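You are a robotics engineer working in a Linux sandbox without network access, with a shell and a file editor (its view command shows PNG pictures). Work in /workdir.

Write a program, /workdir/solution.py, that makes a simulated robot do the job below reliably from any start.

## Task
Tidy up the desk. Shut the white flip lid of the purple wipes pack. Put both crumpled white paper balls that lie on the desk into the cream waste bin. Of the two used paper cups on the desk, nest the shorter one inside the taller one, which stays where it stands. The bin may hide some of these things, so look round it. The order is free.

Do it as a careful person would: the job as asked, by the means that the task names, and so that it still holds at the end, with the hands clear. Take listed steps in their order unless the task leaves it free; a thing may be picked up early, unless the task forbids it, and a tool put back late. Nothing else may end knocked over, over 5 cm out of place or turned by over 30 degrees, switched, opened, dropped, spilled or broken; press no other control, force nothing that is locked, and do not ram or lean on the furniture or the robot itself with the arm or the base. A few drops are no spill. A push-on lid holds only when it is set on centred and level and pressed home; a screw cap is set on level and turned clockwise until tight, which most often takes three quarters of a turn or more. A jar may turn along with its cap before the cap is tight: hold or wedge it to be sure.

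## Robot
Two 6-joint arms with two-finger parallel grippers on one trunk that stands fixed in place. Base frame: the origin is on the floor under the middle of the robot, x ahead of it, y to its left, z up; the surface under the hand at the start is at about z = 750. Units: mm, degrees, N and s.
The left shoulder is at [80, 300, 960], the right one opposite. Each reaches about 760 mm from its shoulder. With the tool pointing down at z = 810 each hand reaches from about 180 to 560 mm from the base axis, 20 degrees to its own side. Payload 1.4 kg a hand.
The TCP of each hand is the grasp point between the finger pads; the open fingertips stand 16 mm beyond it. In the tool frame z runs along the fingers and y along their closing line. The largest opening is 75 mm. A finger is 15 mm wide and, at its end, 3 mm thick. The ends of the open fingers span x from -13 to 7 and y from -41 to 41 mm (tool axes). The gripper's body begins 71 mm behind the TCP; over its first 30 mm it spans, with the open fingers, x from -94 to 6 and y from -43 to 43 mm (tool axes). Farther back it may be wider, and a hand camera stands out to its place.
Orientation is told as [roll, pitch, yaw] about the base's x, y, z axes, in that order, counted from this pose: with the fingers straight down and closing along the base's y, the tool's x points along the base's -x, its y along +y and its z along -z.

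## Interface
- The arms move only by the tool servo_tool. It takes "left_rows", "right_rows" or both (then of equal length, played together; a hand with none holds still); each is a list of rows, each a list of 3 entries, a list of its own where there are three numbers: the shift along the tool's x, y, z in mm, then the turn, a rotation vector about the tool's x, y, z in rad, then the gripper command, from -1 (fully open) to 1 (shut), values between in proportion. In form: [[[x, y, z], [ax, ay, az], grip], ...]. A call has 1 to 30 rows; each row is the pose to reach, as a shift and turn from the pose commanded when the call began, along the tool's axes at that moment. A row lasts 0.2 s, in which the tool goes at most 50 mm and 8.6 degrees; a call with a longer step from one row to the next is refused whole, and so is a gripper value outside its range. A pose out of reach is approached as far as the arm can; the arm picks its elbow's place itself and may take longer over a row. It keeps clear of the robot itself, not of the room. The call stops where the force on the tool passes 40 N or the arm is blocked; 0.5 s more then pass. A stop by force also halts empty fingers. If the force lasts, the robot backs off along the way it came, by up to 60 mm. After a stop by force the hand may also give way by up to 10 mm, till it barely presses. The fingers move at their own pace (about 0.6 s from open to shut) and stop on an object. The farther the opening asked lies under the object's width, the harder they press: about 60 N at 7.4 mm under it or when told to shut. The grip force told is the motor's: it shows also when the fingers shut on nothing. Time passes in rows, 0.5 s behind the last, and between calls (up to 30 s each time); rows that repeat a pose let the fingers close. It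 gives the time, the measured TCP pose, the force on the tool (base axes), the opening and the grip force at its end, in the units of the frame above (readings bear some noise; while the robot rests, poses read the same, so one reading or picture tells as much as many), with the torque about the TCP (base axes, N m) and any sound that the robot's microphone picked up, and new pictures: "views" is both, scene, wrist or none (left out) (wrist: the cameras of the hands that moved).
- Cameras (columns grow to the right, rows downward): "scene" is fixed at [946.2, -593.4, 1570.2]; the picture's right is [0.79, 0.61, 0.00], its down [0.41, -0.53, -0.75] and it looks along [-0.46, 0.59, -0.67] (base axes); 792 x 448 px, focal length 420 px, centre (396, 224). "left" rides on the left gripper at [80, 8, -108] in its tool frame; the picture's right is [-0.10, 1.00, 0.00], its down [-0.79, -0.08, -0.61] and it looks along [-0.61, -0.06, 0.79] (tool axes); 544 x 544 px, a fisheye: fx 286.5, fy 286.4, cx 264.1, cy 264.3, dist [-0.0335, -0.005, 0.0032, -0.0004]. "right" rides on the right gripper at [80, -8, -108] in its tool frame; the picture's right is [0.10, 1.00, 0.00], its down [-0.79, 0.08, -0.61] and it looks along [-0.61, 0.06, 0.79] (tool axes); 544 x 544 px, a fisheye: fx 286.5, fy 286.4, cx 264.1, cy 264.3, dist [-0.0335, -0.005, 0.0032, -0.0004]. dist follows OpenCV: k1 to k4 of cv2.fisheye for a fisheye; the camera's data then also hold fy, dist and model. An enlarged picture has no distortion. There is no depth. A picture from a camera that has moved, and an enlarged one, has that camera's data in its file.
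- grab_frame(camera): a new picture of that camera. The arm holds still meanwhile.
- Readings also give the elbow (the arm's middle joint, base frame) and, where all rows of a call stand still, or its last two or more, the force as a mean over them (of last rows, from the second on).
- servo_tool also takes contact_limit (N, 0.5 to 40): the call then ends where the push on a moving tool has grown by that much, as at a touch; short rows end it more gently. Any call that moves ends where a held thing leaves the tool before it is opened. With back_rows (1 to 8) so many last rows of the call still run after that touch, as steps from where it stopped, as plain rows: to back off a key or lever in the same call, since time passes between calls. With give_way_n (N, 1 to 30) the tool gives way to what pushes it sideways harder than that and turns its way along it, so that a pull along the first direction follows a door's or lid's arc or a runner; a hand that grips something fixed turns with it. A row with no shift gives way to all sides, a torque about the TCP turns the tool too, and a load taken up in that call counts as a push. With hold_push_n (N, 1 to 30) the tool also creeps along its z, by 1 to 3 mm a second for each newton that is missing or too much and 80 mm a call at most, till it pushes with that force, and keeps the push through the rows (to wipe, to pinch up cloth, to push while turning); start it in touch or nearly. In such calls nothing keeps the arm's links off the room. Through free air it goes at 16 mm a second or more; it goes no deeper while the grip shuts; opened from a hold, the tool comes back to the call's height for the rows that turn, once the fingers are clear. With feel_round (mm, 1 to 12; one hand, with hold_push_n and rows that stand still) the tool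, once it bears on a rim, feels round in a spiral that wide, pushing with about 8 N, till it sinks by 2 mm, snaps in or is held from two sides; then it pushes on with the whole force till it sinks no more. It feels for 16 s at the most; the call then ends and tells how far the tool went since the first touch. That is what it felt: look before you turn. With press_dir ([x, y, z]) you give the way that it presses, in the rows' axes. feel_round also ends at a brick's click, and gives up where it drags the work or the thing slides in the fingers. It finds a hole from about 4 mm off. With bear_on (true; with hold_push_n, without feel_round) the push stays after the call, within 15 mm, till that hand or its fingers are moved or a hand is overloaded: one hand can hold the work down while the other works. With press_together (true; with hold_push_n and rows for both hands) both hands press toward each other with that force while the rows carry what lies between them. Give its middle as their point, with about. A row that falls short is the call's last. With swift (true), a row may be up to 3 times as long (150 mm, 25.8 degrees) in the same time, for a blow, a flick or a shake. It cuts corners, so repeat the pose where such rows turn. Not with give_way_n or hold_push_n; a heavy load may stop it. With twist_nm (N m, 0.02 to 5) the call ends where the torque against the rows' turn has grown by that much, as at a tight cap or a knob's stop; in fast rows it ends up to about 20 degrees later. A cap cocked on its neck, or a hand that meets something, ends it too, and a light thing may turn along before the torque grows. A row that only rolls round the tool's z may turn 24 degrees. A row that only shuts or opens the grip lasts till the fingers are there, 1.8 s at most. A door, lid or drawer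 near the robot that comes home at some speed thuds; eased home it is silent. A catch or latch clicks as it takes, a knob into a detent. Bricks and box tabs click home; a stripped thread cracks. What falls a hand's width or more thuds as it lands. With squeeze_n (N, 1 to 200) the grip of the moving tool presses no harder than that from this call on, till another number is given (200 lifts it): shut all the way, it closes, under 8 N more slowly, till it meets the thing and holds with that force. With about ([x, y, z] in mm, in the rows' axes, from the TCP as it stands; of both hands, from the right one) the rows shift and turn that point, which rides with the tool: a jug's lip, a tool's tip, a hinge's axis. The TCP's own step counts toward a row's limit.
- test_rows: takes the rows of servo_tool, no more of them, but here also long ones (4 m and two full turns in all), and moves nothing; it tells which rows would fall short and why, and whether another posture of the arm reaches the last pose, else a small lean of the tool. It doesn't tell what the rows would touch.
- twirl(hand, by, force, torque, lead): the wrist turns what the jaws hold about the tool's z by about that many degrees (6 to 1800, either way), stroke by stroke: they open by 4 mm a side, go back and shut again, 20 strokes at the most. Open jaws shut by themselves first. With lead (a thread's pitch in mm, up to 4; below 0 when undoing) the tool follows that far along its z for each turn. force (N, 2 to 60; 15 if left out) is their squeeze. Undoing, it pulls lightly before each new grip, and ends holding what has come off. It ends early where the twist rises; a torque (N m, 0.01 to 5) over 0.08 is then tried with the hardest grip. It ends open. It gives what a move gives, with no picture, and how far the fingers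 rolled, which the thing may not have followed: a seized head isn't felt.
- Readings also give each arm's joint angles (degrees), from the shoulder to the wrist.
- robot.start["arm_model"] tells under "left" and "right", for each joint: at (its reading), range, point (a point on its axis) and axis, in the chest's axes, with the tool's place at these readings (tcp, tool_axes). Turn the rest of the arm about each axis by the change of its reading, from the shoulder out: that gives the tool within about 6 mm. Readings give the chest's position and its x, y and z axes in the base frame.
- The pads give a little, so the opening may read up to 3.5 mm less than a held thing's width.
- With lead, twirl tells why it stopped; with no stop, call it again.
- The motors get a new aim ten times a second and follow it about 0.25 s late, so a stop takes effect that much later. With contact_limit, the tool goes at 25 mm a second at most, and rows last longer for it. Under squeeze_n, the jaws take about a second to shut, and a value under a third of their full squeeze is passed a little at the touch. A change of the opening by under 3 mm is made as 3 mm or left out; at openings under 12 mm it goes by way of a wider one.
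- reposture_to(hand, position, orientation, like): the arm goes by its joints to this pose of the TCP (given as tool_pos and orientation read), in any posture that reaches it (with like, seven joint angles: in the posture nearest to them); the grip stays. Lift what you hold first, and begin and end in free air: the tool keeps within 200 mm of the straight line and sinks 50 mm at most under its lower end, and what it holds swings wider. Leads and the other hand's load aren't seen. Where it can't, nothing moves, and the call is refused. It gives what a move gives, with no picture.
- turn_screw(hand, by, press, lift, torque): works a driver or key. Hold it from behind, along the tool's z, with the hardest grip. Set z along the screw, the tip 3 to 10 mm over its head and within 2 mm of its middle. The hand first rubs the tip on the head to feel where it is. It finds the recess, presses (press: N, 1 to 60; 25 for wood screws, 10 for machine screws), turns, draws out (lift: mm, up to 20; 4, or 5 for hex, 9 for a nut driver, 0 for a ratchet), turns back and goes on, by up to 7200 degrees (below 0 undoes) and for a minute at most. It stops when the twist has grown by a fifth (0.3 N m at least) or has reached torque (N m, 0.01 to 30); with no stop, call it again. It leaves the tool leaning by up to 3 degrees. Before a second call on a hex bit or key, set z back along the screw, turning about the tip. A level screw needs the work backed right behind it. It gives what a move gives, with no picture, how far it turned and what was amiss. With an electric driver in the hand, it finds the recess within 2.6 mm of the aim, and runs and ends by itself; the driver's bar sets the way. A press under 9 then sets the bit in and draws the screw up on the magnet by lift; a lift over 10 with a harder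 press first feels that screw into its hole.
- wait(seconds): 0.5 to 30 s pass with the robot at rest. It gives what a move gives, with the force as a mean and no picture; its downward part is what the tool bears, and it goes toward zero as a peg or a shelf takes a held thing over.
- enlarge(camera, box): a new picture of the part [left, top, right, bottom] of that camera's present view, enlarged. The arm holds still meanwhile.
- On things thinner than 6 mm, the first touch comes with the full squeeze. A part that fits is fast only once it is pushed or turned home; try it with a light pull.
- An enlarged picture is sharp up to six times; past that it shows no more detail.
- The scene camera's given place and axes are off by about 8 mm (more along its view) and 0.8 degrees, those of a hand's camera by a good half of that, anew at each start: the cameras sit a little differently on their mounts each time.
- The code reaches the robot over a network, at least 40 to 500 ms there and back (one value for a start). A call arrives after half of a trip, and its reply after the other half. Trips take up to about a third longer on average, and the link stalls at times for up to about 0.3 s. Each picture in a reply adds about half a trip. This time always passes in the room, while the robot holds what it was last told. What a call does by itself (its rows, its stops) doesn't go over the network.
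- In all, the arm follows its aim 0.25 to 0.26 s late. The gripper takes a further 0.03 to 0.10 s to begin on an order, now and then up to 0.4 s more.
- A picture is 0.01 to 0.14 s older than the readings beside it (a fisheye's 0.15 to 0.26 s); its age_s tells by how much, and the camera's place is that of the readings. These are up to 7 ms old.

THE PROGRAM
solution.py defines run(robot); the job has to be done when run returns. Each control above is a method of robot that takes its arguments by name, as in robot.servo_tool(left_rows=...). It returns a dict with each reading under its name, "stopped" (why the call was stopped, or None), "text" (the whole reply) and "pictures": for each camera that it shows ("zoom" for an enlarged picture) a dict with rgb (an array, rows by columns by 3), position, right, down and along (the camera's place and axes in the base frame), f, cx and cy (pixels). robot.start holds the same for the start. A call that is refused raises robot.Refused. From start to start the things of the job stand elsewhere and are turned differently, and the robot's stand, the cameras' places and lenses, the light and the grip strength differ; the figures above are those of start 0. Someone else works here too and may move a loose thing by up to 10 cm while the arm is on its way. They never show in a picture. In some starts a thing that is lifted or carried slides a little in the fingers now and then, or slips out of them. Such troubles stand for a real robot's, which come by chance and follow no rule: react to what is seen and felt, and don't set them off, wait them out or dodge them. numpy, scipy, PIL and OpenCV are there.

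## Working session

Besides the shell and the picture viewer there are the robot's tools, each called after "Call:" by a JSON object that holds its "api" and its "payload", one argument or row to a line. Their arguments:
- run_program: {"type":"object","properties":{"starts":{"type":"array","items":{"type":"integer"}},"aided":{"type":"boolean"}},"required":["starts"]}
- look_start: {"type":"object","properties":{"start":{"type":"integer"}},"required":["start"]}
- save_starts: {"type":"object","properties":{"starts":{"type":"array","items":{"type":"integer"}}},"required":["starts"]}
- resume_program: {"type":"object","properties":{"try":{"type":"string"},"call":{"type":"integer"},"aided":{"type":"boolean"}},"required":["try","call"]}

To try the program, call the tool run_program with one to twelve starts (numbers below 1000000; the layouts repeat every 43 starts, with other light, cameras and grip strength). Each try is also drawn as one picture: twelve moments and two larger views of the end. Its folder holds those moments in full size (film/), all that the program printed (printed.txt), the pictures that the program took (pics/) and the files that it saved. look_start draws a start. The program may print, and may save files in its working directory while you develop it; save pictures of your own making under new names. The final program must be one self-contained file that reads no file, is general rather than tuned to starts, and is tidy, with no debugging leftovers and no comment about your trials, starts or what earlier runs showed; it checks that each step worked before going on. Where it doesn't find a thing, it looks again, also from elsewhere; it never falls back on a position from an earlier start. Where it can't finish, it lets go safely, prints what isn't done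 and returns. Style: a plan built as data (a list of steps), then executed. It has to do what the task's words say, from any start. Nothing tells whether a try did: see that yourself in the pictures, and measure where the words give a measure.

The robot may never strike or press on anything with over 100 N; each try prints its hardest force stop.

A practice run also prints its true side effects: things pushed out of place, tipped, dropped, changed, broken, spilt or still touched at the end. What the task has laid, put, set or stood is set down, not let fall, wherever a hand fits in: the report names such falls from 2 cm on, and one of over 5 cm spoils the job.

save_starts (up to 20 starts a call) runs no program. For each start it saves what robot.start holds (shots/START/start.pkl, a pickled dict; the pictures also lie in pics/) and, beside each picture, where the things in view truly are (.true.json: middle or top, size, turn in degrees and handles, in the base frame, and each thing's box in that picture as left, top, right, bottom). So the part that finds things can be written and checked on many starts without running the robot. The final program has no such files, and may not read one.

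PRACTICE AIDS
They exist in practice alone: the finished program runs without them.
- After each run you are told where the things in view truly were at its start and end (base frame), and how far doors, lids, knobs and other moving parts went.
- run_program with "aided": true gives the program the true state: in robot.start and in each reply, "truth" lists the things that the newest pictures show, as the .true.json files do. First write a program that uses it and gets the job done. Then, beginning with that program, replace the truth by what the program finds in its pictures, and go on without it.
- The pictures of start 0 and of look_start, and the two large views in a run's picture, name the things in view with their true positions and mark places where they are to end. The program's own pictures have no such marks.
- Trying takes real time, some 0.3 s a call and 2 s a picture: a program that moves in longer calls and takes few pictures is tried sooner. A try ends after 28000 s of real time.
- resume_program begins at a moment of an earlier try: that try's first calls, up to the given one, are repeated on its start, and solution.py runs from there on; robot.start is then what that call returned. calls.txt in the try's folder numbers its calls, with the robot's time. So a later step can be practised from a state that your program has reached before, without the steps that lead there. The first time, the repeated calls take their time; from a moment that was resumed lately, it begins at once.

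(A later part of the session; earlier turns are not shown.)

```bash
cd /workdir/dev; sed -n 471,920p final_solution.py
```

```text
                    return 0.0, change, None
                slopes = np.stack([((landing(change + nudge, points) - landed) * found[:, 1:3]).sum(1) / 1e-3
                                   for nudge in 1e-3 * np.eye(6)], 1)[shared]
                seen, expected = values[shared], found[shared, 0]
                gain = seen @ expected / (expected @ expected)
                misfit = seen - gain * expected
                weight = gain / (8 * misfit.var())
                information = gain * weight * slopes.T @ slopes + prior
                change = change + 1.4 * np.linalg.solve(information, weight * slopes.T @ misfit - prior @ change)
            return np.corrcoef(seen, expected)[0, 1], change, np.linalg.inv(information)

        guesses.sort(key=lambda guess: -guess[0])
        likeness, change, covariance = max((refine(guess) for _, guess in guesses[:3]), key=lambda fit: fit[0])
        return (change, covariance) if likeness > 0.55 else None


# ---------------------------------------------------------------- finding things

def peaks(score, apart, count, least):
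    """The cells of the highest peaks of a score map."""
    score, found = score.astype(np.float32), []
    while len(found) < count and score.max() > least:
        i, j = np.unravel_index(score.argmax(), score.shape)
        found.append(np.array([i, j]))
        cv2.circle(score, (int(j), int(i)), int(apart), least - 1.0, -1)
    return found


def work_area_cells(step):
    return tuple(((WORK_AREA[1] - WORK_AREA[0]) / step).astype(int))


def cone_edges(cone, eye):
    """What an eye (in the cone's own axes) sees of it: points, tangents, and which lie on the rim's crest."""
    toward, away = bearing(eye), norm(eye[:2])
    taper = (cone.wall - cone.foot) / cone.height
    points, tangents = [np.zeros((0, 3))], [np.zeros((0, 3))]

    def arc(angles, radius, height):
        points.append(heading(angles) * radius + UP * height)
        tangents.append(heading(angles + 90))

    from_above = eye[2] - cone.height > 0.15 * away
    if from_above:
        arc(np.arange(0, 360, 9), cone.rim, cone.height - cone.bead / 2)
    else:
        arc(toward + span(64, 8), cone.rim + cone.bead / 3, cone.height)
    grazing = (cone.foot + taper * eye[2]) / away
    if grazing < 0.8:
        half = np.degrees(np.arccos(grazing))
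        heights = np.linspace(0.08, 0.82 if from_above else 0.94, 14 if from_above else 22)[:, None] * cone.height
        for side in (-1, 1):
            outward = heading(toward + side * half)
            points.append(outward * (cone.foot + taper * heights) + UP * heights)
            tangents.append(np.tile(unit(UP + taper * outward), (len(heights), 1)))
        arc(toward + (0 if eye[2] > 0 else 180) + np.linspace(-0.75, 0.75, 14) * half, cone.foot, 0)
    points, tangents = np.concatenate(points), np.concatenate(tangents)
    return points, tangents, (np.arange(len(points)) < 40) & from_above


def edge_strength(view, pixels, normals, crest, width):
    """How clearly the picture shows a bright line (crest) or a step of light or warmth at these pixels."""
    across = normals * np.where(crest, width, 1.3)[..., None]
    here, inner, outer = (sample(view.light, pixels + k * across) for k in (0, -1, 1))
    warmth = sample(view.colour[..., 0], pixels + across) - sample(view.colour[..., 0], pixels - across)
    line = np.minimum(here - inner, here - outer) + 0.5 * (2 * here - inner - outer)
    return np.where(crest, line, np.hypot(inner - outer, 1.5 * warmth))


def fit_vessel(view, guess, doubt, search=True):
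    """Fit a vessel to its edges in the view.  Gives the vessel and the share of its edges that were found.

    doubt tells how far the guess may be off along its own x, y, z and in its lean about x, y."""
    cone, doubt = guess.cone, np.asarray(doubt, float)
    free, waist = doubt > 0, UP * cone.height / 2

    def placed(change):
        full = np.zeros(5)
        full[free] = change
        lean = guess.lean @ turn([full[3], full[4], 0])
        return Vessel(cone, guess.middle + guess.lean @ full[:3] - lean @ waist, lean, guess.oval)

    def edges(vessel):
        local, tangents, crest = cone_edges(cone, vessel.local(view.position))
        points = vessel.place(local)
        along = unit(view.project(vessel.place(local + 0.1 * tangents)) - view.project(points))
        return local, points, along[:, ::-1] * [1, -1], crest, np.maximum(1.9 * cone.bead * view.scale(points), 1.6)

    change = np.zeros(free.sum())
    if search:
        _, points, normals, crest, width = edges(guess)
        shifts = grid(*[span(reach, max(1.5 / view.scale(guess.middle), reach / 12)) for reach in doubt[:3]])
        pixels = view.project(points + (shifts @ guess.lean.T)[:, None])
        strength = np.sqrt(edge_strength(view, pixels, normals, crest, width).clip(0, 0.5))
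        change[:free[:3].sum()] = shifts[np.where(view.shows(pixels), strength, 0.3).sum(1).argmax()][free[:3]]

    for reach in (9, 6, 4, 3, 3) if free[3:].any() else (4, 3, 3):
        local, points, normals, crest, width = edges(placed(change))
        offsets = span(reach, 0.2)
        pixels = view.project(points)[:, None] + offsets[:, None] * normals[:, None]
        strength = edge_strength(view, pixels, normals[:, None], crest[:, None], width[:, None])
        best, seen = strength.argmax(1), view.shows(pixels).all(1)
        keep = seen & (strength.max(1) > 0.08) & (best > 0) & (best < len(offsets) - 1)
        found = pixels[np.arange(len(best)), best]

        def misfit(trial):
            gaps = ((view.project(placed(trial).place(local)) - found) * normals).sum(1)
            return np.r_[gaps[keep], trial / doubt[free]]

        fit = least_squares(misfit, change, loss="cauchy", f_scale=0.7)
        change = fit.x
    slack = 0.8 + 0.3 * cone.bead * view.scale(guess.middle)
    return placed(change), (np.abs(fit.fun[:-len(change)]) < slack).sum() / max(seen.sum(), 28)


def fit_standing(view, guess, doubt):
    """Fit a vessel that stands on the desk, though the view may show everything a little too large or small."""
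    rough, _ = fit_vessel(view, guess, [doubt, doubt, 0, 0, 0])
    vessel, share = fit_vessel(view, rough, [0.012 * norm(view.position - rough.foot)] * 3 + [0, 0], search=False)
    return Vessel(guess.cone, view.on_plane(view.project(vessel.foot), 0)), share


def rim_candidates(view, cone, count):
    """Standing vessels whose rim, a bright ring, seems to show in the view."""
    step = cone.bead
    margin, inner = int(cone.rim / step) + 5, work_area_cells(step)
    plane = (WORK_AREA[0] - margin * step, np.add(inner, 2 * margin), cone.height, step)
    light = view.from_above(blur(view.light, 0.4 * step * view.scale(at_height(WORK_AREA.mean(0), 0))), *plane)
    known = view.from_above(view.usable, *plane) > 0.99
    score = np.zeros(inner, np.float32)
    for outward in heading(np.arange(0, 360, 7.5))[:, :2]:
        corners = [margin + np.round(outward * (cone.rim / step + k)).astype(int) for k in (-2.6, 0, 2.6)]
        parts = [np.s_[i:i + inner[0], j:j + inner[1]] for i, j in corners]
        inside, crest, outside = (light[part] for part in parts)
        score += np.minimum(crest - inside, crest - outside).clip(-0.04, 0.1) * (known[parts[0]] & known[parts[2]]) / 48
    return [Vessel(cone, at_height(WORK_AREA[0] + step * cell, 0)) for cell in peaks(score, cone.rim / step, count, 0.008)]


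def share_inside(view, thing, wanted):
    inside = (view.outline_mask(thing.outline()) & view.usable) > 0
    return wanted[inside].mean() if inside.any() else 0.0


def find_bin(view):
    """The cream bin, or None."""
    cream = (view.colour[..., 1] > 0.025) & (view.colour[..., 0] > -0.25)
    fits = [fit_standing(view, guess, 16) for guess in rim_candidates(view, BIN, 4)]
    fits = [fit for fit in fits if fit[1] > 0.35 and share_inside(view, fit[0], cream) > 0.6]
    return max(fits, key=lambda fit: fit[1])[0] if fits else None


def foot_contrast(view, cup):
    """How much warmer the view shows the desk just before the cup's foot than the wall just over it."""
    toward = heading(bearing(view.position - cup.foot) + span(50, 5))
    wall, desk = (view.project(cup.place(toward * (cup.cone.foot + out) + up * UP)) for out, up in ((0.5, 5), (3.5, 0)))
    step = sample(view.colour[..., 0], desk) - sample(view.colour[..., 0], wall)
    return np.mean(step.clip(-0.1, 0.25) * view.shows(wall) * view.shows(desk))


def find_cups(view, cones):
    """For each standing cup in the view, its fits as each of these cones, with their merits; the clearest comes first."""
    cups = []
    for guess in rim_candidates(view, SHORT_CUP._replace(height=np.mean([cone.height for cone in cones])), 5):
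        rim = view.project(guess.foot + UP * guess.cone.height)
        fits = [fit_standing(view, Vessel(cone, at_height(view.on_plane(rim, cone.height), 0)), 7) for cone in cones]
        best, share = max(fits, key=lambda fit: fit[1])
        crest = best.place(heading(np.arange(0, 360, 9)) * best.cone.rim + UP * (best.cone.height - 1))
        pale = np.percentile(sample(view.colour[..., 2], view.project(crest)), 30) > -0.4
        if pale and share > (0.75 if view.fisheye else 0.6) and view.scale(guess.middle) > 0.7:
            cups.append([(cup, share + 1.5 * foot_contrast(view, cup)) for cup, share in fits])
    return sorted(cups, key=lambda fits: -max(merit for _, merit in fits))


def facing(view, place, reach, layers):
    """Two axes across the line of sight at that place, and those layers of the view on a square there."""
    ray = unit(place - view.position)
    sideways = unit(np.cross(UP, ray))
    axes = np.array([sideways, np.cross(ray, sideways)])
    pixels = view.project(place + grid(span(reach, 1), span(reach, 1)) @ axes).reshape(2 * reach + 1, -1, 2)
    return axes, [sample(layer.astype(np.float32), pixels) for layer in layers]


def fit_paper(view, near):
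    """The round patch of crumpled paper with bare desk round it by that place, as a ball at the same distance, or None."""
    reach, half = 72, 48
    axes, (seen, white, bare, creased) = facing(view, near, reach, (view.usable, view.white, view.bare, view.creased))
    paper = seen * (white * np.minimum(creased / 0.012, 1) - bare)
    radial = norm(grid(span(half, 1), span(half, 1))).reshape(2 * half + 1, -1)
    fits = []
    for radius in range(20, 39):
        kernel = 1.0 * (radial < radius) * (radial > radius - 12) - (radial >= radius) * (radial < radius + 7)
        score = cv2.matchTemplate(paper, kernel.astype(np.float32), cv2.TM_CCORR) / radius
        fits.append((score.max(), radius, np.unravel_index(score.argmax(), score.shape)))
    _, radius, (i, j) = max(fits)
    part = np.s_[i:i + len(radial), j:j + len(radial)]
    inside = (radial < radius - 3) & (seen[part] > 0.99)
    around = (radial > radius + 3) & (radial < radius + 10) & (seen[part] > 0.99)
    if inside.sum() < 0.4 * (radial < radius - 3).sum() or around.sum() < 400:
        return None
    alone = bare[part][around].mean()
    smooth_share = 50 if alone > 0.8 else 25  # a ball has a flat side, but so have the things next to it
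    crumpled = np.percentile(creased[part][inside], smooth_share) * min(view.scale(near), 1.6)
    if crumpled < 0.019 or white[part][inside].mean() < 0.85 or alone < 0.55:
        return None
    return Ball(near + (np.array([i, j]) + half - reach) @ axes, radius)


def find_balls(view):
    """Crumpled white balls: round patches of paper colour, full of creases that run every way."""
    step, height = 2.0, 20.0
    creases = np.minimum(view.creased, 0.03) * view.white * view.usable
    score = blur(view.from_above(creases, WORK_AREA[0], work_area_cells(step), height, step), 6)
    fits = [fit_paper(view, at_height(WORK_AREA[0] + step * cell, height)) for cell in peaks(score, 20, 14, 0.005)]
    balls = []
    for patch in filter(None, fits):
        middle = view.on_plane(view.project(patch.middle), BALL_HEIGHT * max(patch.radius, BALL_RADIUS))
        radius = patch.radius * norm(middle - view.position) / norm(patch.middle - view.position)
        if radius > 23 and view.scale(middle) > 0.75 and all(other.gap(middle) > 0 for other in balls):
            balls.append(Ball(middle, max(radius, BALL_RADIUS)))
    return balls


def sight_ball(view, ball):
    """A known ball as a hand's camera shows it from near by; None where it is no longer there."""
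    reach, half, ray = 84, 50, unit(ball.middle - view.position)
    axes, (seen, white, creased) = facing(view, ball.middle, reach, (view.usable, view.white, view.creased))
    oval = 5 + ball.radius * np.array([1, np.hypot(ray[2], 0.75 * norm(ray[:2]))])
    radial = norm(grid(span(half, 1), span(half, 1)) / oval).reshape(2 * half + 1, -1)
    kernel = 1.0 * (radial < 1) - (radial >= 1) * (radial < 1.22)
    score = cv2.matchTemplate(seen * (np.minimum(creased / 0.025, 1) - 0.55), kernel.astype(np.float32), cv2.TM_CCORR)
    i, j = np.unravel_index(blur(score, 3).argmax(), score.shape)
    inside = np.pad(radial < 0.8, [(i, len(score) - 1 - i), (j, len(score) - 1 - j)]) & (seen > 0.99)
    if inside.sum() < 700 or white[inside].mean() < 0.2 or np.median(creased[inside]) < 0.02:
        return None
    aside, along = np.array([i, j]) + half - reach + [0, 3]  # its own shadow adds to the creases at its foot
    level = axes[1] * [1, 1, 0]
    return Ball(ball.middle + aside * axes[0] + 1.2 * along * level / (level @ level + 0.2), ball.radius)


def best_pack(pack, rate, *stages):
    """Shift and turn the pack to the place that rates best.  Each stage is a reach, a step and the turns to try."""
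    for reach, step, turns in stages:
        shifts = grid(span(reach, step), span(reach, step), [0])
        scores = np.array([rate(Pack(pack.foot, pack.yaw + yaw), shifts) for yaw in turns])
        i, j = np.unravel_index(scores.argmax(), scores.shape)
        pack = Pack(pack.foot + shifts[j], pack.yaw + turns[i])
    return pack, scores.max()


def find_pack(views):
    """The purple pack, or None.  The larger purple end hints at how it lies; the open lid makes that certain."""
    step = 4.0
    purple = sum(view.from_above(view.purple & view.usable, WORK_AREA[0], work_area_cells(step), 35, step) for view in views)
    found = peaks(blur(purple, 9), 25, 1, 0.04)
    if not found:
        return None

    def body(pack, shifts):
        return sum(body_evidence(view, pack, shifts) for view in views)

    def whole(pack, shifts):
        return body(pack, shifts) + sum(lid_evidence(view, pack, shifts) for view in views)

    guess, quarter = Pack(at_height(WORK_AREA[0] + step * found[0], 0), 0.0), np.r_[0:45:11.25, 180:225:11.25]
    roughs = [best_pack(guess, body, (110, 10, yaw + quarter), (12, 2, span(12, 2))) for yaw in (0, 45, 90, 135)]
    roughs.sort(key=lambda fit: -fit[1])
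    for rough in (pack for pack, score in roughs if score > 0.2):
        pack, _ = best_pack(rough, whole, (14, 2, np.r_[span(9, 3), span(9, 3) + 180]), (2, 0.5, span(3, 1)))
        evidence = max(lid_evidence(view, pack, np.zeros((1, 3)))[0] for view in views)
        if evidence > 0.33:
            return pack
    rough, score = roughs[0]
    return Pack(rough.foot, rough.yaw, certain=False) if score > 0.3 else None


def body_evidence(view, pack, shifts):
    """For each shift of the pack, how much the view speaks for its body: white, purple at one end, desk round it."""
    skin = pack.skin()
    ray = unit(pack.middle - view.position)
    hull = skin[cv2.convexHull(view.project(skin).astype(np.float32), returnPoints=False)[:, 0]]
    closed = np.r_[hull, hull[:1]]
    length = np.r_[0, np.cumsum(norm(np.diff(closed, axis=0)))]
    edge = np.stack([np.interp(np.linspace(0, length[-1], 48, endpoint=False), length, closed[:, k]) for k in range(3)], 1)
    outward = unit(np.cross(np.roll(edge, -1, 0) - np.roll(edge, 1, 0), ray))
    end = pack.place(grid([66, 78], span(30, 15), [50]))

    def mean(layer, points):
        return sample(layer, view.project(points + shifts[:, None]), order=0).mean(1)

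    wrapper, usable = view.white & ~view.bare, view.usable > 0
    inside = usable * (0.6 * wrapper - 0.2 - view.bare)
    outside = usable * (0.4 * view.bare - 0.3 * wrapper - 0.7 * view.purple)
    return (mean(inside, np.r_[edge - 5 * outward, skin[::12]]) + mean(outside, edge + 7 * outward)
            + mean(usable * (0.3 * view.purple - 0.2), end))


def sight_pack(view, pack):
    """A known pack as a hand's camera shows it, best by its open lid; None where it is no longer there."""
    by_lid, lid = best_pack(pack, partial(lid_evidence, view), (12, 1.5, span(6, 2)), (1.5, 0.5, span(2, 1)))
    by_body, body = best_pack(pack, partial(body_evidence, view), (30, 3, span(6, 3)))
    if lid > 0.3:
        return by_lid
    return Pack((pack.foot + by_body.foot) / 2, pack.yaw) if body > 0.15 and norm(by_body.foot - pack.foot) < 22 else None


def lid_evidence(view, pack, shifts):
    """For each shift of the pack, how much the view speaks for its open lid: a clear edge round a paper-white face."""
    edge, face = pack.lid(), np.r_[pack.lid(-5)[::2], pack.lid(-12)[::2]]
    pixels = view.project(edge)
    along = unit(np.roll(pixels, 1, 0) - np.roll(pixels, -1, 0))
    pixels, face = view.project(edge + shifts[:, None]), view.project(face + shifts[:, None])
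    slopes = np.stack([sample(slope, pixels) for slope in view.slopes], -1)
    across, lengthwise = np.abs((slopes * along[:, ::-1] * [1, -1]).sum(-1)), np.abs((slopes * along).sum(-1))
    clear = np.sqrt(((across - 1.5 * lengthwise) / 0.04).clip(0, 1))
    return ((clear - 0.4) * view.shows(pixels)).mean(1) - (view.shows(face) & ~sample(view.white, face, order=0)).mean(1)


# ---------------------------------------------------------------- the arms

Posture = namedtuple("Posture", "elbow crook knuckle motor wrist tcp axes")
SHOULDER, UPPER_ARM, FOREARM, WRIST_LINK, STRAIGHT = 20.0, 264.0, 252.2, 74.0, 13.75
TCP_TO_WRIST = np.array([-44.1, 0.0, -166.2])
JOINT_RANGE = np.array([[-90, -70, 25, -84, -84, -113], [90, 110, 165, 84, 84, 113]])
JOINT_STOPS = np.array([[-95, -75, 18, -87, -87, -116], [95, 115, 170, 87, 87, 116]])
JOINT_LEVER = np.array([11.0, 11.0, 8.0, 4.0, 3.0, 2.0])
JOINT_FRICTION = np.array([0.2, 0.85, 0.32, 0.22, 0.23, 0.2])
JOINT_SAG = np.array([0.0, 0.0, 0.17, 0.0, 0.0, 0.0])
OPEN = 75.0
FINGERTIP = np.array([1.5, 0.0, 14.0])

# The edge of an open finger as its hand's camera sees it, in the tool frame.
FINGER_EDGE = np.array([[-42.6, 39.0, -28.1], [-16.2, 37.2, 1.2], [-4.0, 37.4, 15.1], [7.3, 37.5, 14.4], [6.6, 40.0, 12.2],
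                        [6.4, 42.6, -1.7], [6.7, 44.4, -12.7], [6.9, 53.0, -33.7], [7.2, 59.1, -49.0]])
# Spheres (x, y, z, radius) that cover a finger, with y counted from its pad, and the gripper's body.
FINGER_SPHERES = np.array([
    [4, 1.5, 12, 3], [-2, 1.5, 12, 3], [3, 2.5, 0, 4], [-12, 2.5, 0, 4], [1, 4, -14, 6], [-13, 4, -14, 6], [-24, 4, -14, 6],
    [-2, 8, -33, 9], [-20, 8, -33, 9], [-38, 8, -33, 9], [-5, 11, -52, 12], [-28, 11, -52, 12], [-55, 11, -52, 12],
    [-6, 13, -70, 13], [-31, 13, -70, 13], [-56, 13, -70, 13], [-82, 13, -70, 13]])
BODY_SPHERES = np.r_[grid([-10, -44, -78], [-30, 0, 30], [-88], [17]),
                     [[-44, 0, -120, 33], [-85, 0, -120, 22], [-44, 0, -166, 40]]]


def forward(joints):
    """The posture for joint angles, counted from the foot of the arm's first axis."""
    swing, lift, bend, pitch, sway, spin = np.moveaxis(joints, -1, 0)
    plane = rot(2, swing)
    elbow = SHOULDER * plane[..., 0] + UPPER_ARM * (plane @ rot(1, lift))[..., 2]
    knuckle = elbow + FOREARM * (plane @ rot(1, lift + bend - STRAIGHT))[..., 2]
    crook = knuckle - 245 * (plane @ rot(1, lift + bend))[..., 2]
    link = plane @ rot(1, lift + bend + pitch)
    wrist = knuckle + WRIST_LINK * link[..., 2]
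    axes = link @ rot(0, -sway) @ rot(2, spin)
    return Posture(elbow, crook, knuckle, wrist - 80 * link[..., 0], wrist, wrist - apply(axes, TCP_TO_WRIST), axes)


def inverse(tcp, axes):
    """The elbow-up joint angles for a tool pose; out of reach, the arm is all but stretched toward it."""
    wrist = tcp + apply(axes, TCP_TO_WRIST)
    swing = bearing(wrist)
    local = rot(2, -swing) @ axes
    sway = np.degrees(np.arcsin(local[..., 1, 2].clip(-1, 1)))
    slope = np.arctan2(local[..., 0, 2], local[..., 2, 2]) % (2 * np.pi)
    spin = bearing((rot(0, sway) @ rot(1, -np.degrees(slope)) @ local)[..., 0])
    out = norm(wrist[..., :2]) - SHOULDER - WRIST_LINK * np.sin(slope)
    up = wrist[..., 2] - WRIST_LINK * np.cos(slope)
    bend = np.arccos(np.clip((out ** 2 + up ** 2 - UPPER_ARM ** 2 - FOREARM ** 2) / (2 * UPPER_ARM * FOREARM), -1, 0.983))
    lift = np.arctan2(out, up) - np.arctan2(FOREARM * np.sin(bend), UPPER_ARM + FOREARM * np.cos(bend))
    lift, bend = np.degrees(lift), np.degrees(bend) + STRAIGHT
    return np.stack([swing, lift, bend, np.degrees(slope) - lift - bend, sway, spin], -1)


def camera_mount(picture, tool):
    """Where a hand's camera sits on the tool, set right by the edges of the open fingers in its picture."""
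    view = View(picture)
    place, axes = (view.position - tool.tcp) @ tool.axes, tool.axes.T @ view.axes
    light = blur(np.sqrt(view.rgb.mean(2, dtype=np.float32)), 0.8)
    counts = [14, 8, 3, 1, 5, 5, 8, 8]
    steps = np.repeat(np.diff(FINGER_EDGE, axis=0), counts, axis=0)
    shares = np.concatenate([(np.arange(count) + 0.5) / count for count in counts])[:, None]
    points = np.repeat(FINGER_EDGE[:-1], counts, axis=0) + shares * steps
    points, steps = np.r_[points, points * [1, -1, 1]], np.r_[steps, steps * [-1, 1, -1]]

    def pixels(shift, tilt=np.zeros(3)):
        return view.pixels((points - place - shift) @ axes @ turn(tilt))

    normals = unit(pixels(-0.01 * steps) - pixels(0))[:, ::-1] * [1, -1]

    def step_of_light(at, width):
        return sample(light, at + width * normals) - sample(light, at - width * normals)

    shifts = grid(span(13, 1), span(13, 1), span(16, 2))
    scores = [step_of_light(pixels(some[:, None]), 2).clip(-1, 2).sum(1) for some in np.array_split(shifts, 10)]
    change = np.r_[shifts[np.concatenate(scores).argmax()], 0, 0, 0]
    for _ in range(3):
        across = pixels(change[:3], change[3:]) + span(3, 0.1)[:, None, None] * normals
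        contrast = step_of_light(across, 1)
        edge, clear = across[contrast.argmax(0), np.arange(len(points))], contrast.max(0) > 0.6
        change = least_squares(lambda trial: np.r_[2 * ((pixels(trial[:3], trial[3:]) - edge) * normals).sum(1)[clear],
                                                   trial / [4, 4, 5, 0.45, 0.45, 0.45]], change, loss="soft_l1").x
    return place + change[:3], axes @ turn(change[3:])


class Arm:
    """One arm: where it truly is for given joint readings, and how to get it there against friction.

    Its errors are six joint offsets, the sag of three joints, and the shift, turn and scale (per
    cent) of the desk frame.  A Kalman filter learns them from the hand's camera.  The readings are
    calibrated so that the offsets do not move the TCP in the posture in which the arm begins."""

    USUAL_ERROR = np.array([0, -0.3, 0, 0, 0, 0, 0.3, 0.4, 0.4, 0, 0, 0, 0, 0])
    ERROR_SPREAD = np.array([0.8, 1.2, 1.8, 3, 2, 3.3, 0.5, 0.5, 0.7, 12, 12, 4, 1, 1.5])
    UNMODELLED = np.diag([1.0, 1.0, 1.0, 0.2, 0.2, 0.2]) ** 2
    PIVOT = np.array([550.0, 0.0, DESK])

    def __init__(self, robot, side):
        self.robot, self.side = robot, side
        self.outward = 1 if side == "left" else -1
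        self.base = np.array(robot.start["chest position"]) + [60, 300 * self.outward, 0]
        self.error, self.doubt = self.USUAL_ERROR.copy(), np.diag(self.ERROR_SPREAD ** 2)
        self.opening, self.held = OPEN, None
        self._read(robot.start)
        self.home, self.aim, self.way = self.joints, None, np.zeros(6)
        tool, picture = forward(self.joints), robot.start["pictures"][side]
        self.mount = camera_mount(picture, tool._replace(tcp=tool.tcp + self.base))
        self.wood = np.zeros(3, np.float32)
        self.wood = self.view(picture).wood_colour()

    def _read(self, reply):
        signs = [-self.outward, 1, 1, 1, self.outward, -self.outward]
        self.readings = list(reply[self.side + "_joint angles"])
        self.joints = (np.delete(self.readings, 2) - [0, 0, 0, 0, 90, 0]) * signs
        self.width = reply[self.side + "_gripper_width"]

    @staticmethod
    def _levers(joints):
        """How hard the hand's weight pulls on the second, third and fourth joint; about 1 at full stretch."""
        plain = forward(joints)
        hand = norm((plain.wrist + plain.tcp)[..., :2]) / 2
        return np.stack([hand / 550, (hand - norm(plain.elbow[..., :2])) / 350,
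                         (hand - norm(plain.knuckle[..., :2])) / 150], -1)

    def _offsets(self, joints, error):
        return error[:6] + (self._levers(joints) * error[6:9]) @ np.eye(6)[1:4]

    def _calibration(self, error):
        return forward(self.home).tcp - forward(self.home + self._offsets(self.home, error)).tcp

    def posture(self, joints=None, error=None):
        joints = self.joints if joints is None else joints
        error = self.error if error is None else error
```

```bash
cd /workdir/dev; sed -n 921,1340p final_solution.py
```

```text
        *places, axes = forward(joints + self._offsets(joints, error))
        places = np.array(places) + self._calibration(error)
        places[:2] = forward(inverse(places[-1], axes))[:2]
        frame = rot(2, error[12])
        places = self.PIVOT + error[9:12] + (1 + error[13] / 100) * (places + self.base - self.PIVOT) @ frame.T
        return Posture(*places, frame @ axes)

    def solve(self, tcp, axes):
        """The joint readings that put the tool there, and how many degrees the joints then have to spare."""
        frame = rot(2, -self.error[12])
        tcp = apply(frame, tcp - self.PIVOT - self.error[9:12]) / (1 + self.error[13] / 100) + self.PIVOT - self.base
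        true = inverse(tcp, frame @ axes)
        plain = inverse(forward(true).tcp - self._calibration(self.error), frame @ axes)
        each = np.array([true, plain, plain - self._offsets(plain, self.error)])
        return each[-1], np.minimum(each - JOINT_RANGE[0], JOINT_RANGE[1] - each).min((0, -1))

    @property
    def load(self):
        """What the hand holds (held, in the tool frame), in the desk frame."""
        tool = self.posture()
        return self.held and self.held.moved(tool.tcp, tool.axes)

    @load.setter
    def load(self, thing):
        tool = self.posture()
        self.held = thing and thing.moved(-tool.tcp @ tool.axes, tool.axes.T)

    def hand_spheres(self, opening):
        finger = FINGER_SPHERES + [0, opening / 2, 0, 0]
        stalk = np.linspace([20, 0, -120, 7], [*(self.mount[0] + [-10, 0, -8]), 7], 4)
        camera = [[*(self.mount[0] + [4, 0, -5]), 16]]
        return np.r_[finger, finger * [1, -1, 1, 1], BODY_SPHERES, stalk, camera]

    def spheres(self, joints, tool_spheres):
        """Centres and radii of spheres that cover the given ones on the tool, the wrist and the forearm."""
        posture = self.posture(joints)
        hand = posture.tcp[..., None, :] + tool_spheres[:, :3] @ np.swapaxes(posture.axes, -1, -2)
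        links = [*np.linspace(posture.motor, posture.wrist, 3)[:2], (posture.knuckle + posture.wrist) / 2,
                 *np.linspace(posture.knuckle, posture.crook, 8), posture.elbow]
        return (np.concatenate([hand, np.stack(links, -2)], -2),
                np.r_[tool_spheres[:, 3], 42, 36, 40, 43, 38, 34, 32, 32, 32, 34, 40, 45])

    def camera(self, joints=None, error=None):
        error = self.error if error is None else error
        tool = self.posture(joints, error)
        return tool.tcp + (1 + error[13] / 100) * apply(tool.axes, self.mount[0]), tool.axes @ self.mount[1]

    def view(self, picture=None):
        """What the hand's camera shows, less the hand itself."""
        picture = picture or self.robot.grab_frame(camera=self.side)["pictures"][self.side]
        view = View(picture, *self.mount)
        finger = np.r_[FINGER_EDGE, [[-80, 37.5, -66], [7, 64, -66]]] - [0, (OPEN - self.width) / 2, 0]
        body = grid([-94, -40, 6], span(54, 18), [-70, -90, -130])
        hand = sum(view.outline_mask(part) for part in (finger, finger * [1, -1, 1], body))
        view.usable[cv2.dilate(hand, disc(3)) > 0] = 0
        view.position, view.axes = self.camera()
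        view.wood = self.wood
        return view

    def learn(self, view, desk_map, joints=None):
        """Correct the arm's errors by a view that its camera took at these joint readings."""
        view.position, view.axes = self.camera(joints)
        nudged = [self.camera(joints, self.error + nudge) for nudge in 0.01 * np.eye(len(self.error))]
        slopes = np.array([np.r_[place - view.position, turn_of(axes @ view.axes.T)] for place, axes in nudged]).T / 0.01
        expected = slopes @ self.doubt @ slopes.T + self.UNMODELLED
        found = desk_map.register(view, expected + self.UNMODELLED)
        if found is None:
            return False
        change, covariance = found
        weight = np.linalg.inv(expected + covariance)
        if change @ weight @ change > 40:
            self.doubt = self.doubt + np.diag(self.ERROR_SPREAD ** 2) / 25
            return False
        gain = self.doubt @ slopes.T @ weight
        self.error = self.error + gain @ change
        self.doubt = self.doubt - gain @ slopes @ self.doubt + np.diag(self.ERROR_SPREAD ** 2) / 2500
        view.position, view.axes = self.camera(joints)
        return True

    def _anchor(self):
        """Command the pose that the arm is in, so that its aim is known from here on."""
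        self.aim, self.way = self.joints, np.zeros(6)
        tool = forward(self.joints)
        angles = Rotation.from_matrix(tool.axes @ attitude(0, 0).T).as_euler("xyz", degrees=True)
        try:
            self._read(self.robot.reposture_to(hand=self.side, position=(tool.tcp + self.base).tolist(),
                                               orientation=angles.tolist(), like=self.readings))
        except self.robot.Refused:
            pass

    def _servo(self, steps, **options):
        rows = [[shift.tolist(), spin.tolist(), 1 - 2 * self.opening / OPEN] for shift, spin in steps]
        reply = self.robot.servo_tool(**{self.side + "_rows": rows}, **options)
        self._read(reply)
        if reply["stopped"]:
            self.aim = None
        return reply

    def grip(self, opening, rows=3, **options):
        self.opening = float(np.clip(opening, 0, OPEN))
        return self._servo(np.zeros((rows, 2, 3)), **options)

    def play(self, path, pace=20.0, trim=False, **options):
        """Go through the joint readings of path, by pace millimetres a row, aiming past them by the friction.

        With trim, a joint that goes on the same way as before is just aimed farther by what it lacks."""
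        if self.aim is None:
            self._anchor()
        at, aims = self.joints, [self.aim]
        for joints in path:
            moves, way = np.abs(joints - at) > 0.09, np.sign(joints - at)
            friction = JOINT_FRICTION * [1, self._levers(joints)[0], 1, 1, 1, 1]
            aim = np.where(trim & (way == self.way), aims[-1] + joints - at, joints - JOINT_SAG + way * friction)
            self.way, at = np.where(moves, way, self.way), np.where(moves, joints, at)
            aims.extend(np.linspace(aims[-1], np.where(moves, aim, aims[-1]), 41)[1:])
        self.aim, tool = aims[-1], forward(np.array(aims))
        turns = norm(turn_of(tool.axes[1:] @ np.swapaxes(tool.axes[:-1], 1, 2)))
        length = np.r_[0, np.cumsum(np.maximum(norm(np.diff(tool.tcp, axis=0)), 5 * turns) + 1e-6)]
        count = int(np.clip(np.ceil(length[-1] / pace), 1, 29))
        rows = np.searchsorted(length, length[-1] * np.r_[1:count + 1, count] / count - 1e-9)
        reply = self._servo(zip((tool.tcp[rows] - tool.tcp[0]) @ tool.axes[0],
                                np.radians(turn_of(tool.axes[0].T @ tool.axes[rows]))), **options)
        return reply

    def line(self, tcp, axes=None):
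        """Joint readings along the straight line from where the tool is to that pose."""
        now = self.posture()
        spin = np.zeros(3) if axes is None else turn_of(axes @ now.axes.T)
        shares = np.linspace(0, 1, 2 + int(max(norm(tcp - now.tcp), 4 * norm(spin)) / 10))[1:, None]
        joints, _ = self.solve(now.tcp + shares * (tcp - now.tcp), turn(shares * spin) @ now.axes)
        return joints.clip(*JOINT_STOPS)

    def move(self, path, pace=20.0, within=4.0):
        """Play a path and make up for what the arm lags at its end."""
        for attempt in range(3):
            stopped = self.play(path, pace, trim=attempt > 0)["stopped"]
            lag = norm(self.posture(path[-1]).tcp - self.posture().tcp)
            if stopped or lag > 30:
                self.aim = None
                raise Failed(f"the {self.side} arm was held up: {stopped or 'it lags behind'}")
            if lag < within:
                return
            path, pace = path[-1:], min(pace, 8.0)


# ---------------------------------------------------------------- keeping clear

class Room:
    """What one arm has to keep clear of, with its fingers so far open and with what it holds."""

    SIDES = (-610.0, 505.0)
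    TRUNK_EDGE, TRUNK_ROUNDING = np.array([80.0, 0.0, 940.0]), 75.0  # the robot's own body lies behind and under this edge
    RANDOM = np.random.default_rng(1)

    def __init__(self, arm, things, opening=None):
        self.arm, self.things, self.margin = arm, things, 20.0
        self.tool = arm.hand_spheres(arm.width if opening is None else opening)
        if arm.held:
            self.tool = np.r_[self.tool, arm.held.spheres()]

    def clearance(self, joints, desk_weight=1.0):
        centres, radii = self.arm.spheres(joints, self.tool)
        trunk = norm((centres - self.arm.error[9:12] - self.TRUNK_EDGE)[..., ::2].clip(0)) - self.TRUNK_ROUNDING
        gaps = np.minimum(trunk, np.minimum(centres[..., 1] - self.SIDES[0], self.SIDES[1] - centres[..., 1]))
        for thing in self.things:
            gaps = np.minimum(gaps, thing.gap(centres))
        return np.minimum(gaps - radii, desk_weight * (centres[..., 2] - radii - DESK)).min(-1)

    def rate(self, axes, *places):
        """For each tool attitude, the least room at the given TCP places; -inf where one is out of reach.

        The desk's height is well known, so room over it counts double.  A joint near its end has little room."""
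        solved = [self.arm.solve(np.broadcast_to(place, (len(axes), 3)), axes) for place in places]
        spare = np.min([spare for _, spare in solved], 0)
        rating = np.where(spare > 0, 4 + 2 * spare, -np.inf)
        for joints, _ in solved:
            for part in np.array_split(np.flatnonzero(rating > 0), len(axes) // 2000 + 1):
                rating[part] = np.minimum(rating[part], self.clearance(joints[part], 2.0))
        return rating

    def _waypoints(self, ends):
        """Postures a step back or up from either end, and free ones that mix the two ends, with some scatter."""
        count, random, tool = 2000, self.RANDOM, self.arm.posture(ends)
        across, high, turned = random.uniform(-0.6, 1.6, (3, count, 1)).clip(0, 1)
        scatter = random.uniform(0, 1, (count, 1)) * random.normal([-60, 0, 70, 0, 0], [110, 110, 110, 30, 25], (count, 5))
        tcp = tool.tcp[0] + np.c_[across, across, high] * (tool.tcp[1] - tool.tcp[0]) + scatter[:, :3]
        axes = turn(turned * turn_of(tool.axes[1] @ tool.axes[0].T)) @ tool.axes[0]
        pitch = 0 if isinstance(self.arm.held, Vessel) else scatter[:, 4]
        joints, spare = self.arm.solve(tcp, rot(2, scatter[:, 3]) @ axes @ rot(1, pitch))
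        joints, along = joints[spare > 0], tool.axes[..., 2]
        steps, spare = self.arm.solve(tool.tcp + 60 * np.array([-along, -heading(bearing(along)), [UP, UP]]), tool.axes)
        return np.r_[steps[spare > 0], joints[self.clearance(joints) > self.margin][:200]]

    def route(self, tcp, axes):
        """Joint readings to go through to that pose, or None.  Near either end the margin may be less."""
        goal, spare = self.arm.solve(tcp, axes)
        if spare <= 0:
            return None
        ends = np.array([self.arm.joints, goal])
        at_ends, end_places = self.clearance(ends), self.arm.posture(ends)

        def free(first, last, count):
            joints = np.linspace(first, last, count)
            places = self.arm.posture(joints[..., None, :])
            away = np.maximum(norm(places.tcp - end_places.tcp), norm(places.wrist - end_places.wrist))
            return (self.clearance(joints) > np.minimum((at_ends + 0.1 * away).min(-1) - 2, self.margin)).all(0)

        def wholly_free(first, last):
            return free(first, last, 3 + int(np.abs(last - first) @ JOINT_LEVER / 10))

        if wholly_free(*ends):
            return ends[1:]
        nodes = np.r_[ends, self._waypoints(ends)]
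        costs = norm((nodes[:, None] - nodes) * JOINT_LEVER) + 60
        for end in (0, 1):
            blocked = ~free(ends[end], nodes, 10)
            costs[end, blocked] = costs[blocked, end] = np.inf
        for _ in range(600):
            _, previous = dijkstra(costs, indices=1, return_predecessors=True)
            if previous[0] < 0:
                break
            chain = [0]
            while chain[-1] != 1:
                chain.append(previous[chain[-1]])
            legs = sorted(zip(chain, chain[1:]), key=lambda leg: min(leg) < 2)
            blocked = next((leg for leg in legs if not wholly_free(*nodes[list(leg)])), None)
            if not blocked:
                return nodes[chain[1:]]
            costs[blocked] = costs[blocked[::-1]] = np.inf
        return None

    def go(self, tcp, axes, within=4.0):
        """Take the tool to that pose; a held cup stays upright."""
        for self.margin in (20.0, 8.0):
            route = self.route(tcp, axes)
            if route is not None:
                break
        else:
            raise Failed(f"there is no free way for the {self.arm.side} arm")
        for joints in route[:-1]:
            self.arm.move([joints], within=7.0)
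        self.arm.move(route[-1:], within=within)


# ---------------------------------------------------------------- knowing the desk

# Where a hand goes to look round: x, y to its own side, height, yaw to its own side, tilt.
LOOKOUTS = [(450, 380, 190, -25, 25), (560, 360, 190, -35, 30), (330, 340, 180, -10, 10), (330, 240, 190, -30, 10),
            (560, 330, 180, 10, 45), (640, 250, 200, -40, 50), (270, 130, 200, -35, 10), (400, 400, 220, 10, 20)]


class Desk:
    """The robot, and what it knows of the things on the desk."""

    def __init__(self, robot):
        self.arms = [Arm(robot, side) for side in ("left", "right")]
        self.scene, self.map = SceneCamera(robot), DeskMap()
        self.unlearnt = [(arm, arm.view(robot.start["pictures"][arm.side]), arm.joints) for arm in self.arms]
        self.overview = self.bin = self.short = self.tall = self.pack = None
        self.balls, self.binned, self.tried = [], 0, []
        self.let_in = self.nested = self.clicked = self.shoved = self.surveyed = False
        self.searches_left = 4

    def things(self, *but):
        return [thing for thing in (self.bin, self.short, self.tall, self.pack, *self.balls) if thing and thing not in but]

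    def missing(self):
        found = {"the bin": self.bin, "the short cup": self.short or self.nested, "the tall cup": self.tall,
                 "the wipes pack": self.pack and self.pack.certain, "a paper ball": len(self.balls) + self.binned >= 2}
        return [name for name, thing in found.items() if not thing]

    def room(self, arm, *but, opening=None, unknown=False):
        """The room that an arm has among the things, but for those given and the one that it holds."""
        but += tuple(self.tried[-1:] if arm.held else [])
        other = next(one for one in self.arms if one is not arm).posture()
        extra = [Ball((other.tcp + other.wrist) / 2, 150.0)] + [Level(130.0)] * unknown
        return Room(arm, self.things(*but) + extra, opening)

    def look(self, arm):
        """A view of that hand's camera, by which the arm also learns where it is."""
        view = arm.view()
        arm.learn(view, self.map)
        return view

    def park(self, arm):
        """Draw the arm back to its own side, out of the scene camera's way."""
        if arm.opening < OPEN and self.room(arm, opening=OPEN).clearance(arm.joints) > 5:
            arm.grip(OPEN)
        place, axes = np.array([235.0, 375 * arm.outward, DESK + 200]), attitude(20 * arm.outward, 5)
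        if norm(arm.posture().tcp - place) < 40:
            return
        if not self.bin:
            arm.move(arm.line(place, axes), within=10)
        else:
            self.room(arm).go(place, axes, within=10)

    def take_in(self, view):
        """Add what the view shows of the things that are still missing."""
        self.bin = self.bin or find_bin(view)
        view = view.without([thing for thing in [self.bin] if thing and view.fisheye])
        if self.let_in and not self.nested:
            self.find_stack(view)
        if not (self.nested or self.tall and self.short):
            self.sort_cups(find_cups(view, [SHORT_CUP, TALL_CUP]))
        views = [self.overview, view] if view.fisheye else [view]
        if not (self.pack and self.pack.certain):
            self.pack = find_pack([one.without(self.things(self.pack)) for one in views]) or self.pack
        for ball in find_balls(view.without(self.things())):
            if len(self.balls) + self.binned * view.fisheye < 2:
                self.balls.append(ball)
        self.binned = min(self.binned, 2 - len(self.balls))

    def find_stack(self, view):
        for fits in find_cups(view, [SHORT_CUP, TALL_CUP, *STACKS]):
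            cup, merit = max(fits, key=lambda fit: fit[1])
            if cup.cone in STACKS and merit > fits[1][1] + 0.1 and not self.nested:
                self.tall, self.short, self.nested = cup, None, True

    def sort_cups(self, cups):
        """Tell the short cup from the tall one among fits of both kinds."""
        known = [cup for cup in (self.short, self.tall) if cup]
        cups = [fits for fits in cups if all(norm(fits[0][0].foot - cup.foot) > 50 for cup in known)][:2 - len(known)]
        for (short, as_short), (tall, as_tall) in sorted(cups, key=lambda fits: -abs(fits[0][1] - fits[1][1])):
            if not self.short and (self.tall or as_short > as_tall):
                self.short = short
            elif not self.tall:
                self.tall = tall

    def survey(self):
        """Find the things anew with the scene camera, and look round with the hands for those that it does not show."""
        for arm in self.arms:
            self.park(arm)
        self.overview = None
        last = copy(self)
        self.overview = self.scene.view(grid(*WORK_AREA.T, [DESK, DESK + 120]), 1.4)
        self.bin, self.short, self.balls = None, None, []
        self.tall = self.tall if self.nested else None
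        self.pack = self.pack if self.clicked else None
        self.take_in(self.overview)
        self.recall(last)
        if self.unlearnt:
            self.map.add(self.overview)
        for arm, view, joints in self.unlearnt:
            if arm.learn(view, self.map, joints):
                self.take_in(view)
        least_looks, self.unlearnt = len(self.unlearnt), []
        if not self.bin:
            raise Failed("the bin is not to be seen")
        self.searches_left -= bool(self.missing())
        for arm in self.arms:
            self.look_round(arm, least_looks)
        self.surveyed = True

    def recall(self, last):
        """Keep the things that the scene camera does not show where they were, unless a hand has gone for them."""
        untried = last.things(*self.tried)
        for name in ("bin", "short", "tall", "pack"):
            if not getattr(self, name) and getattr(last, name) in untried:
                setattr(self, name, getattr(last, name))
        if last.pack and not last.pack.lid_open and not self.pack.certain and norm(self.pack.foot - last.pack.foot) < 20:
            self.pack = last.pack
        hidden = [old for old in last.balls if old in untried and all(new.gap(old.middle) > 110 for new in self.balls)]
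        self.balls += hidden[:2 - self.binned - len(self.balls)]

    def find_again(self, arm, vessel):
        """A standing vessel near its last place, as the scene camera or the hand's camera shows it."""
        around = np.concatenate([vessel.outline() + shift for shift in grid([-110, 110], [-110, 110], [0])])
        for view in filter(None, [self.scene.view(around, 1.4), arm.view()]):
            view = view.without([arm.load] if arm.load else [])
            guesses = [vessel] + [guess for guess in rim_candidates(view, vessel.cone, 5) if norm(guess.foot - vessel.foot) < 140]
            found, share = max((fit_standing(view, guess, 16) for guess in guesses), key=lambda fit: fit[1])
            if share > (0.4 if vessel.cone is BIN else 0.65):
                return found
        raise Failed("the bin or the tall cup is no longer to be seen")

    def look_round(self, arm, least):
        for x, y, height, yaw, tilt in LOOKOUTS:
            if least <= 0 and (self.searches_left < 0 or not self.missing()):
                break
            room = self.room(arm, unknown=bool(self.missing()))
            place, axes = np.array([x, y * arm.outward, DESK + height]), attitude(yaw * arm.outward, tilt)
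            if room.rate(axes[None], place)[0] > 25 and room.route(place, axes) is not None:
                room.go(place, axes, within=10)
                view = arm.view()
                if arm.learn(view, self.map):
                    least -= 1
                    if self.missing():
                        self.take_in(view)
        self.park(arm)


# ---------------------------------------------------------------- binning the balls

Grip = namedtuple("Grip", "score room arm thing axes depth")
Stroke = namedtuple("Stroke", "score room arm thing axes places")
BALL_SQUEEZE = 9.0
RUN_UP = 62.0
STROKE, STROKE_LIFT = 70.0, 32.0
AMPLE_ROOM = 12


def comfort(room):
    """What so much room is worth: the first millimetres count most."""
    return np.interp(room, [-1000, 13, 25], [-1000, 13, 17])


def best_grip(grips, least_room, what):
    grips = [grip for grip in grips if grip.room >= least_room]
    if not grips:
        raise Failed(f"there is too little room at {what}")
    return max(grips, key=lambda grip: grip.score)


def ball_grip(ball, axes, depth):
    """The TCP that puts the pads that far past the ball's middle."""
    return ball.middle + 5 * UP + depth * axes[..., 2]


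def ball_grips(desk, arm, ball, shift=0.0):
    """Grips on the ball, or on it as it would lie after a shift."""
```

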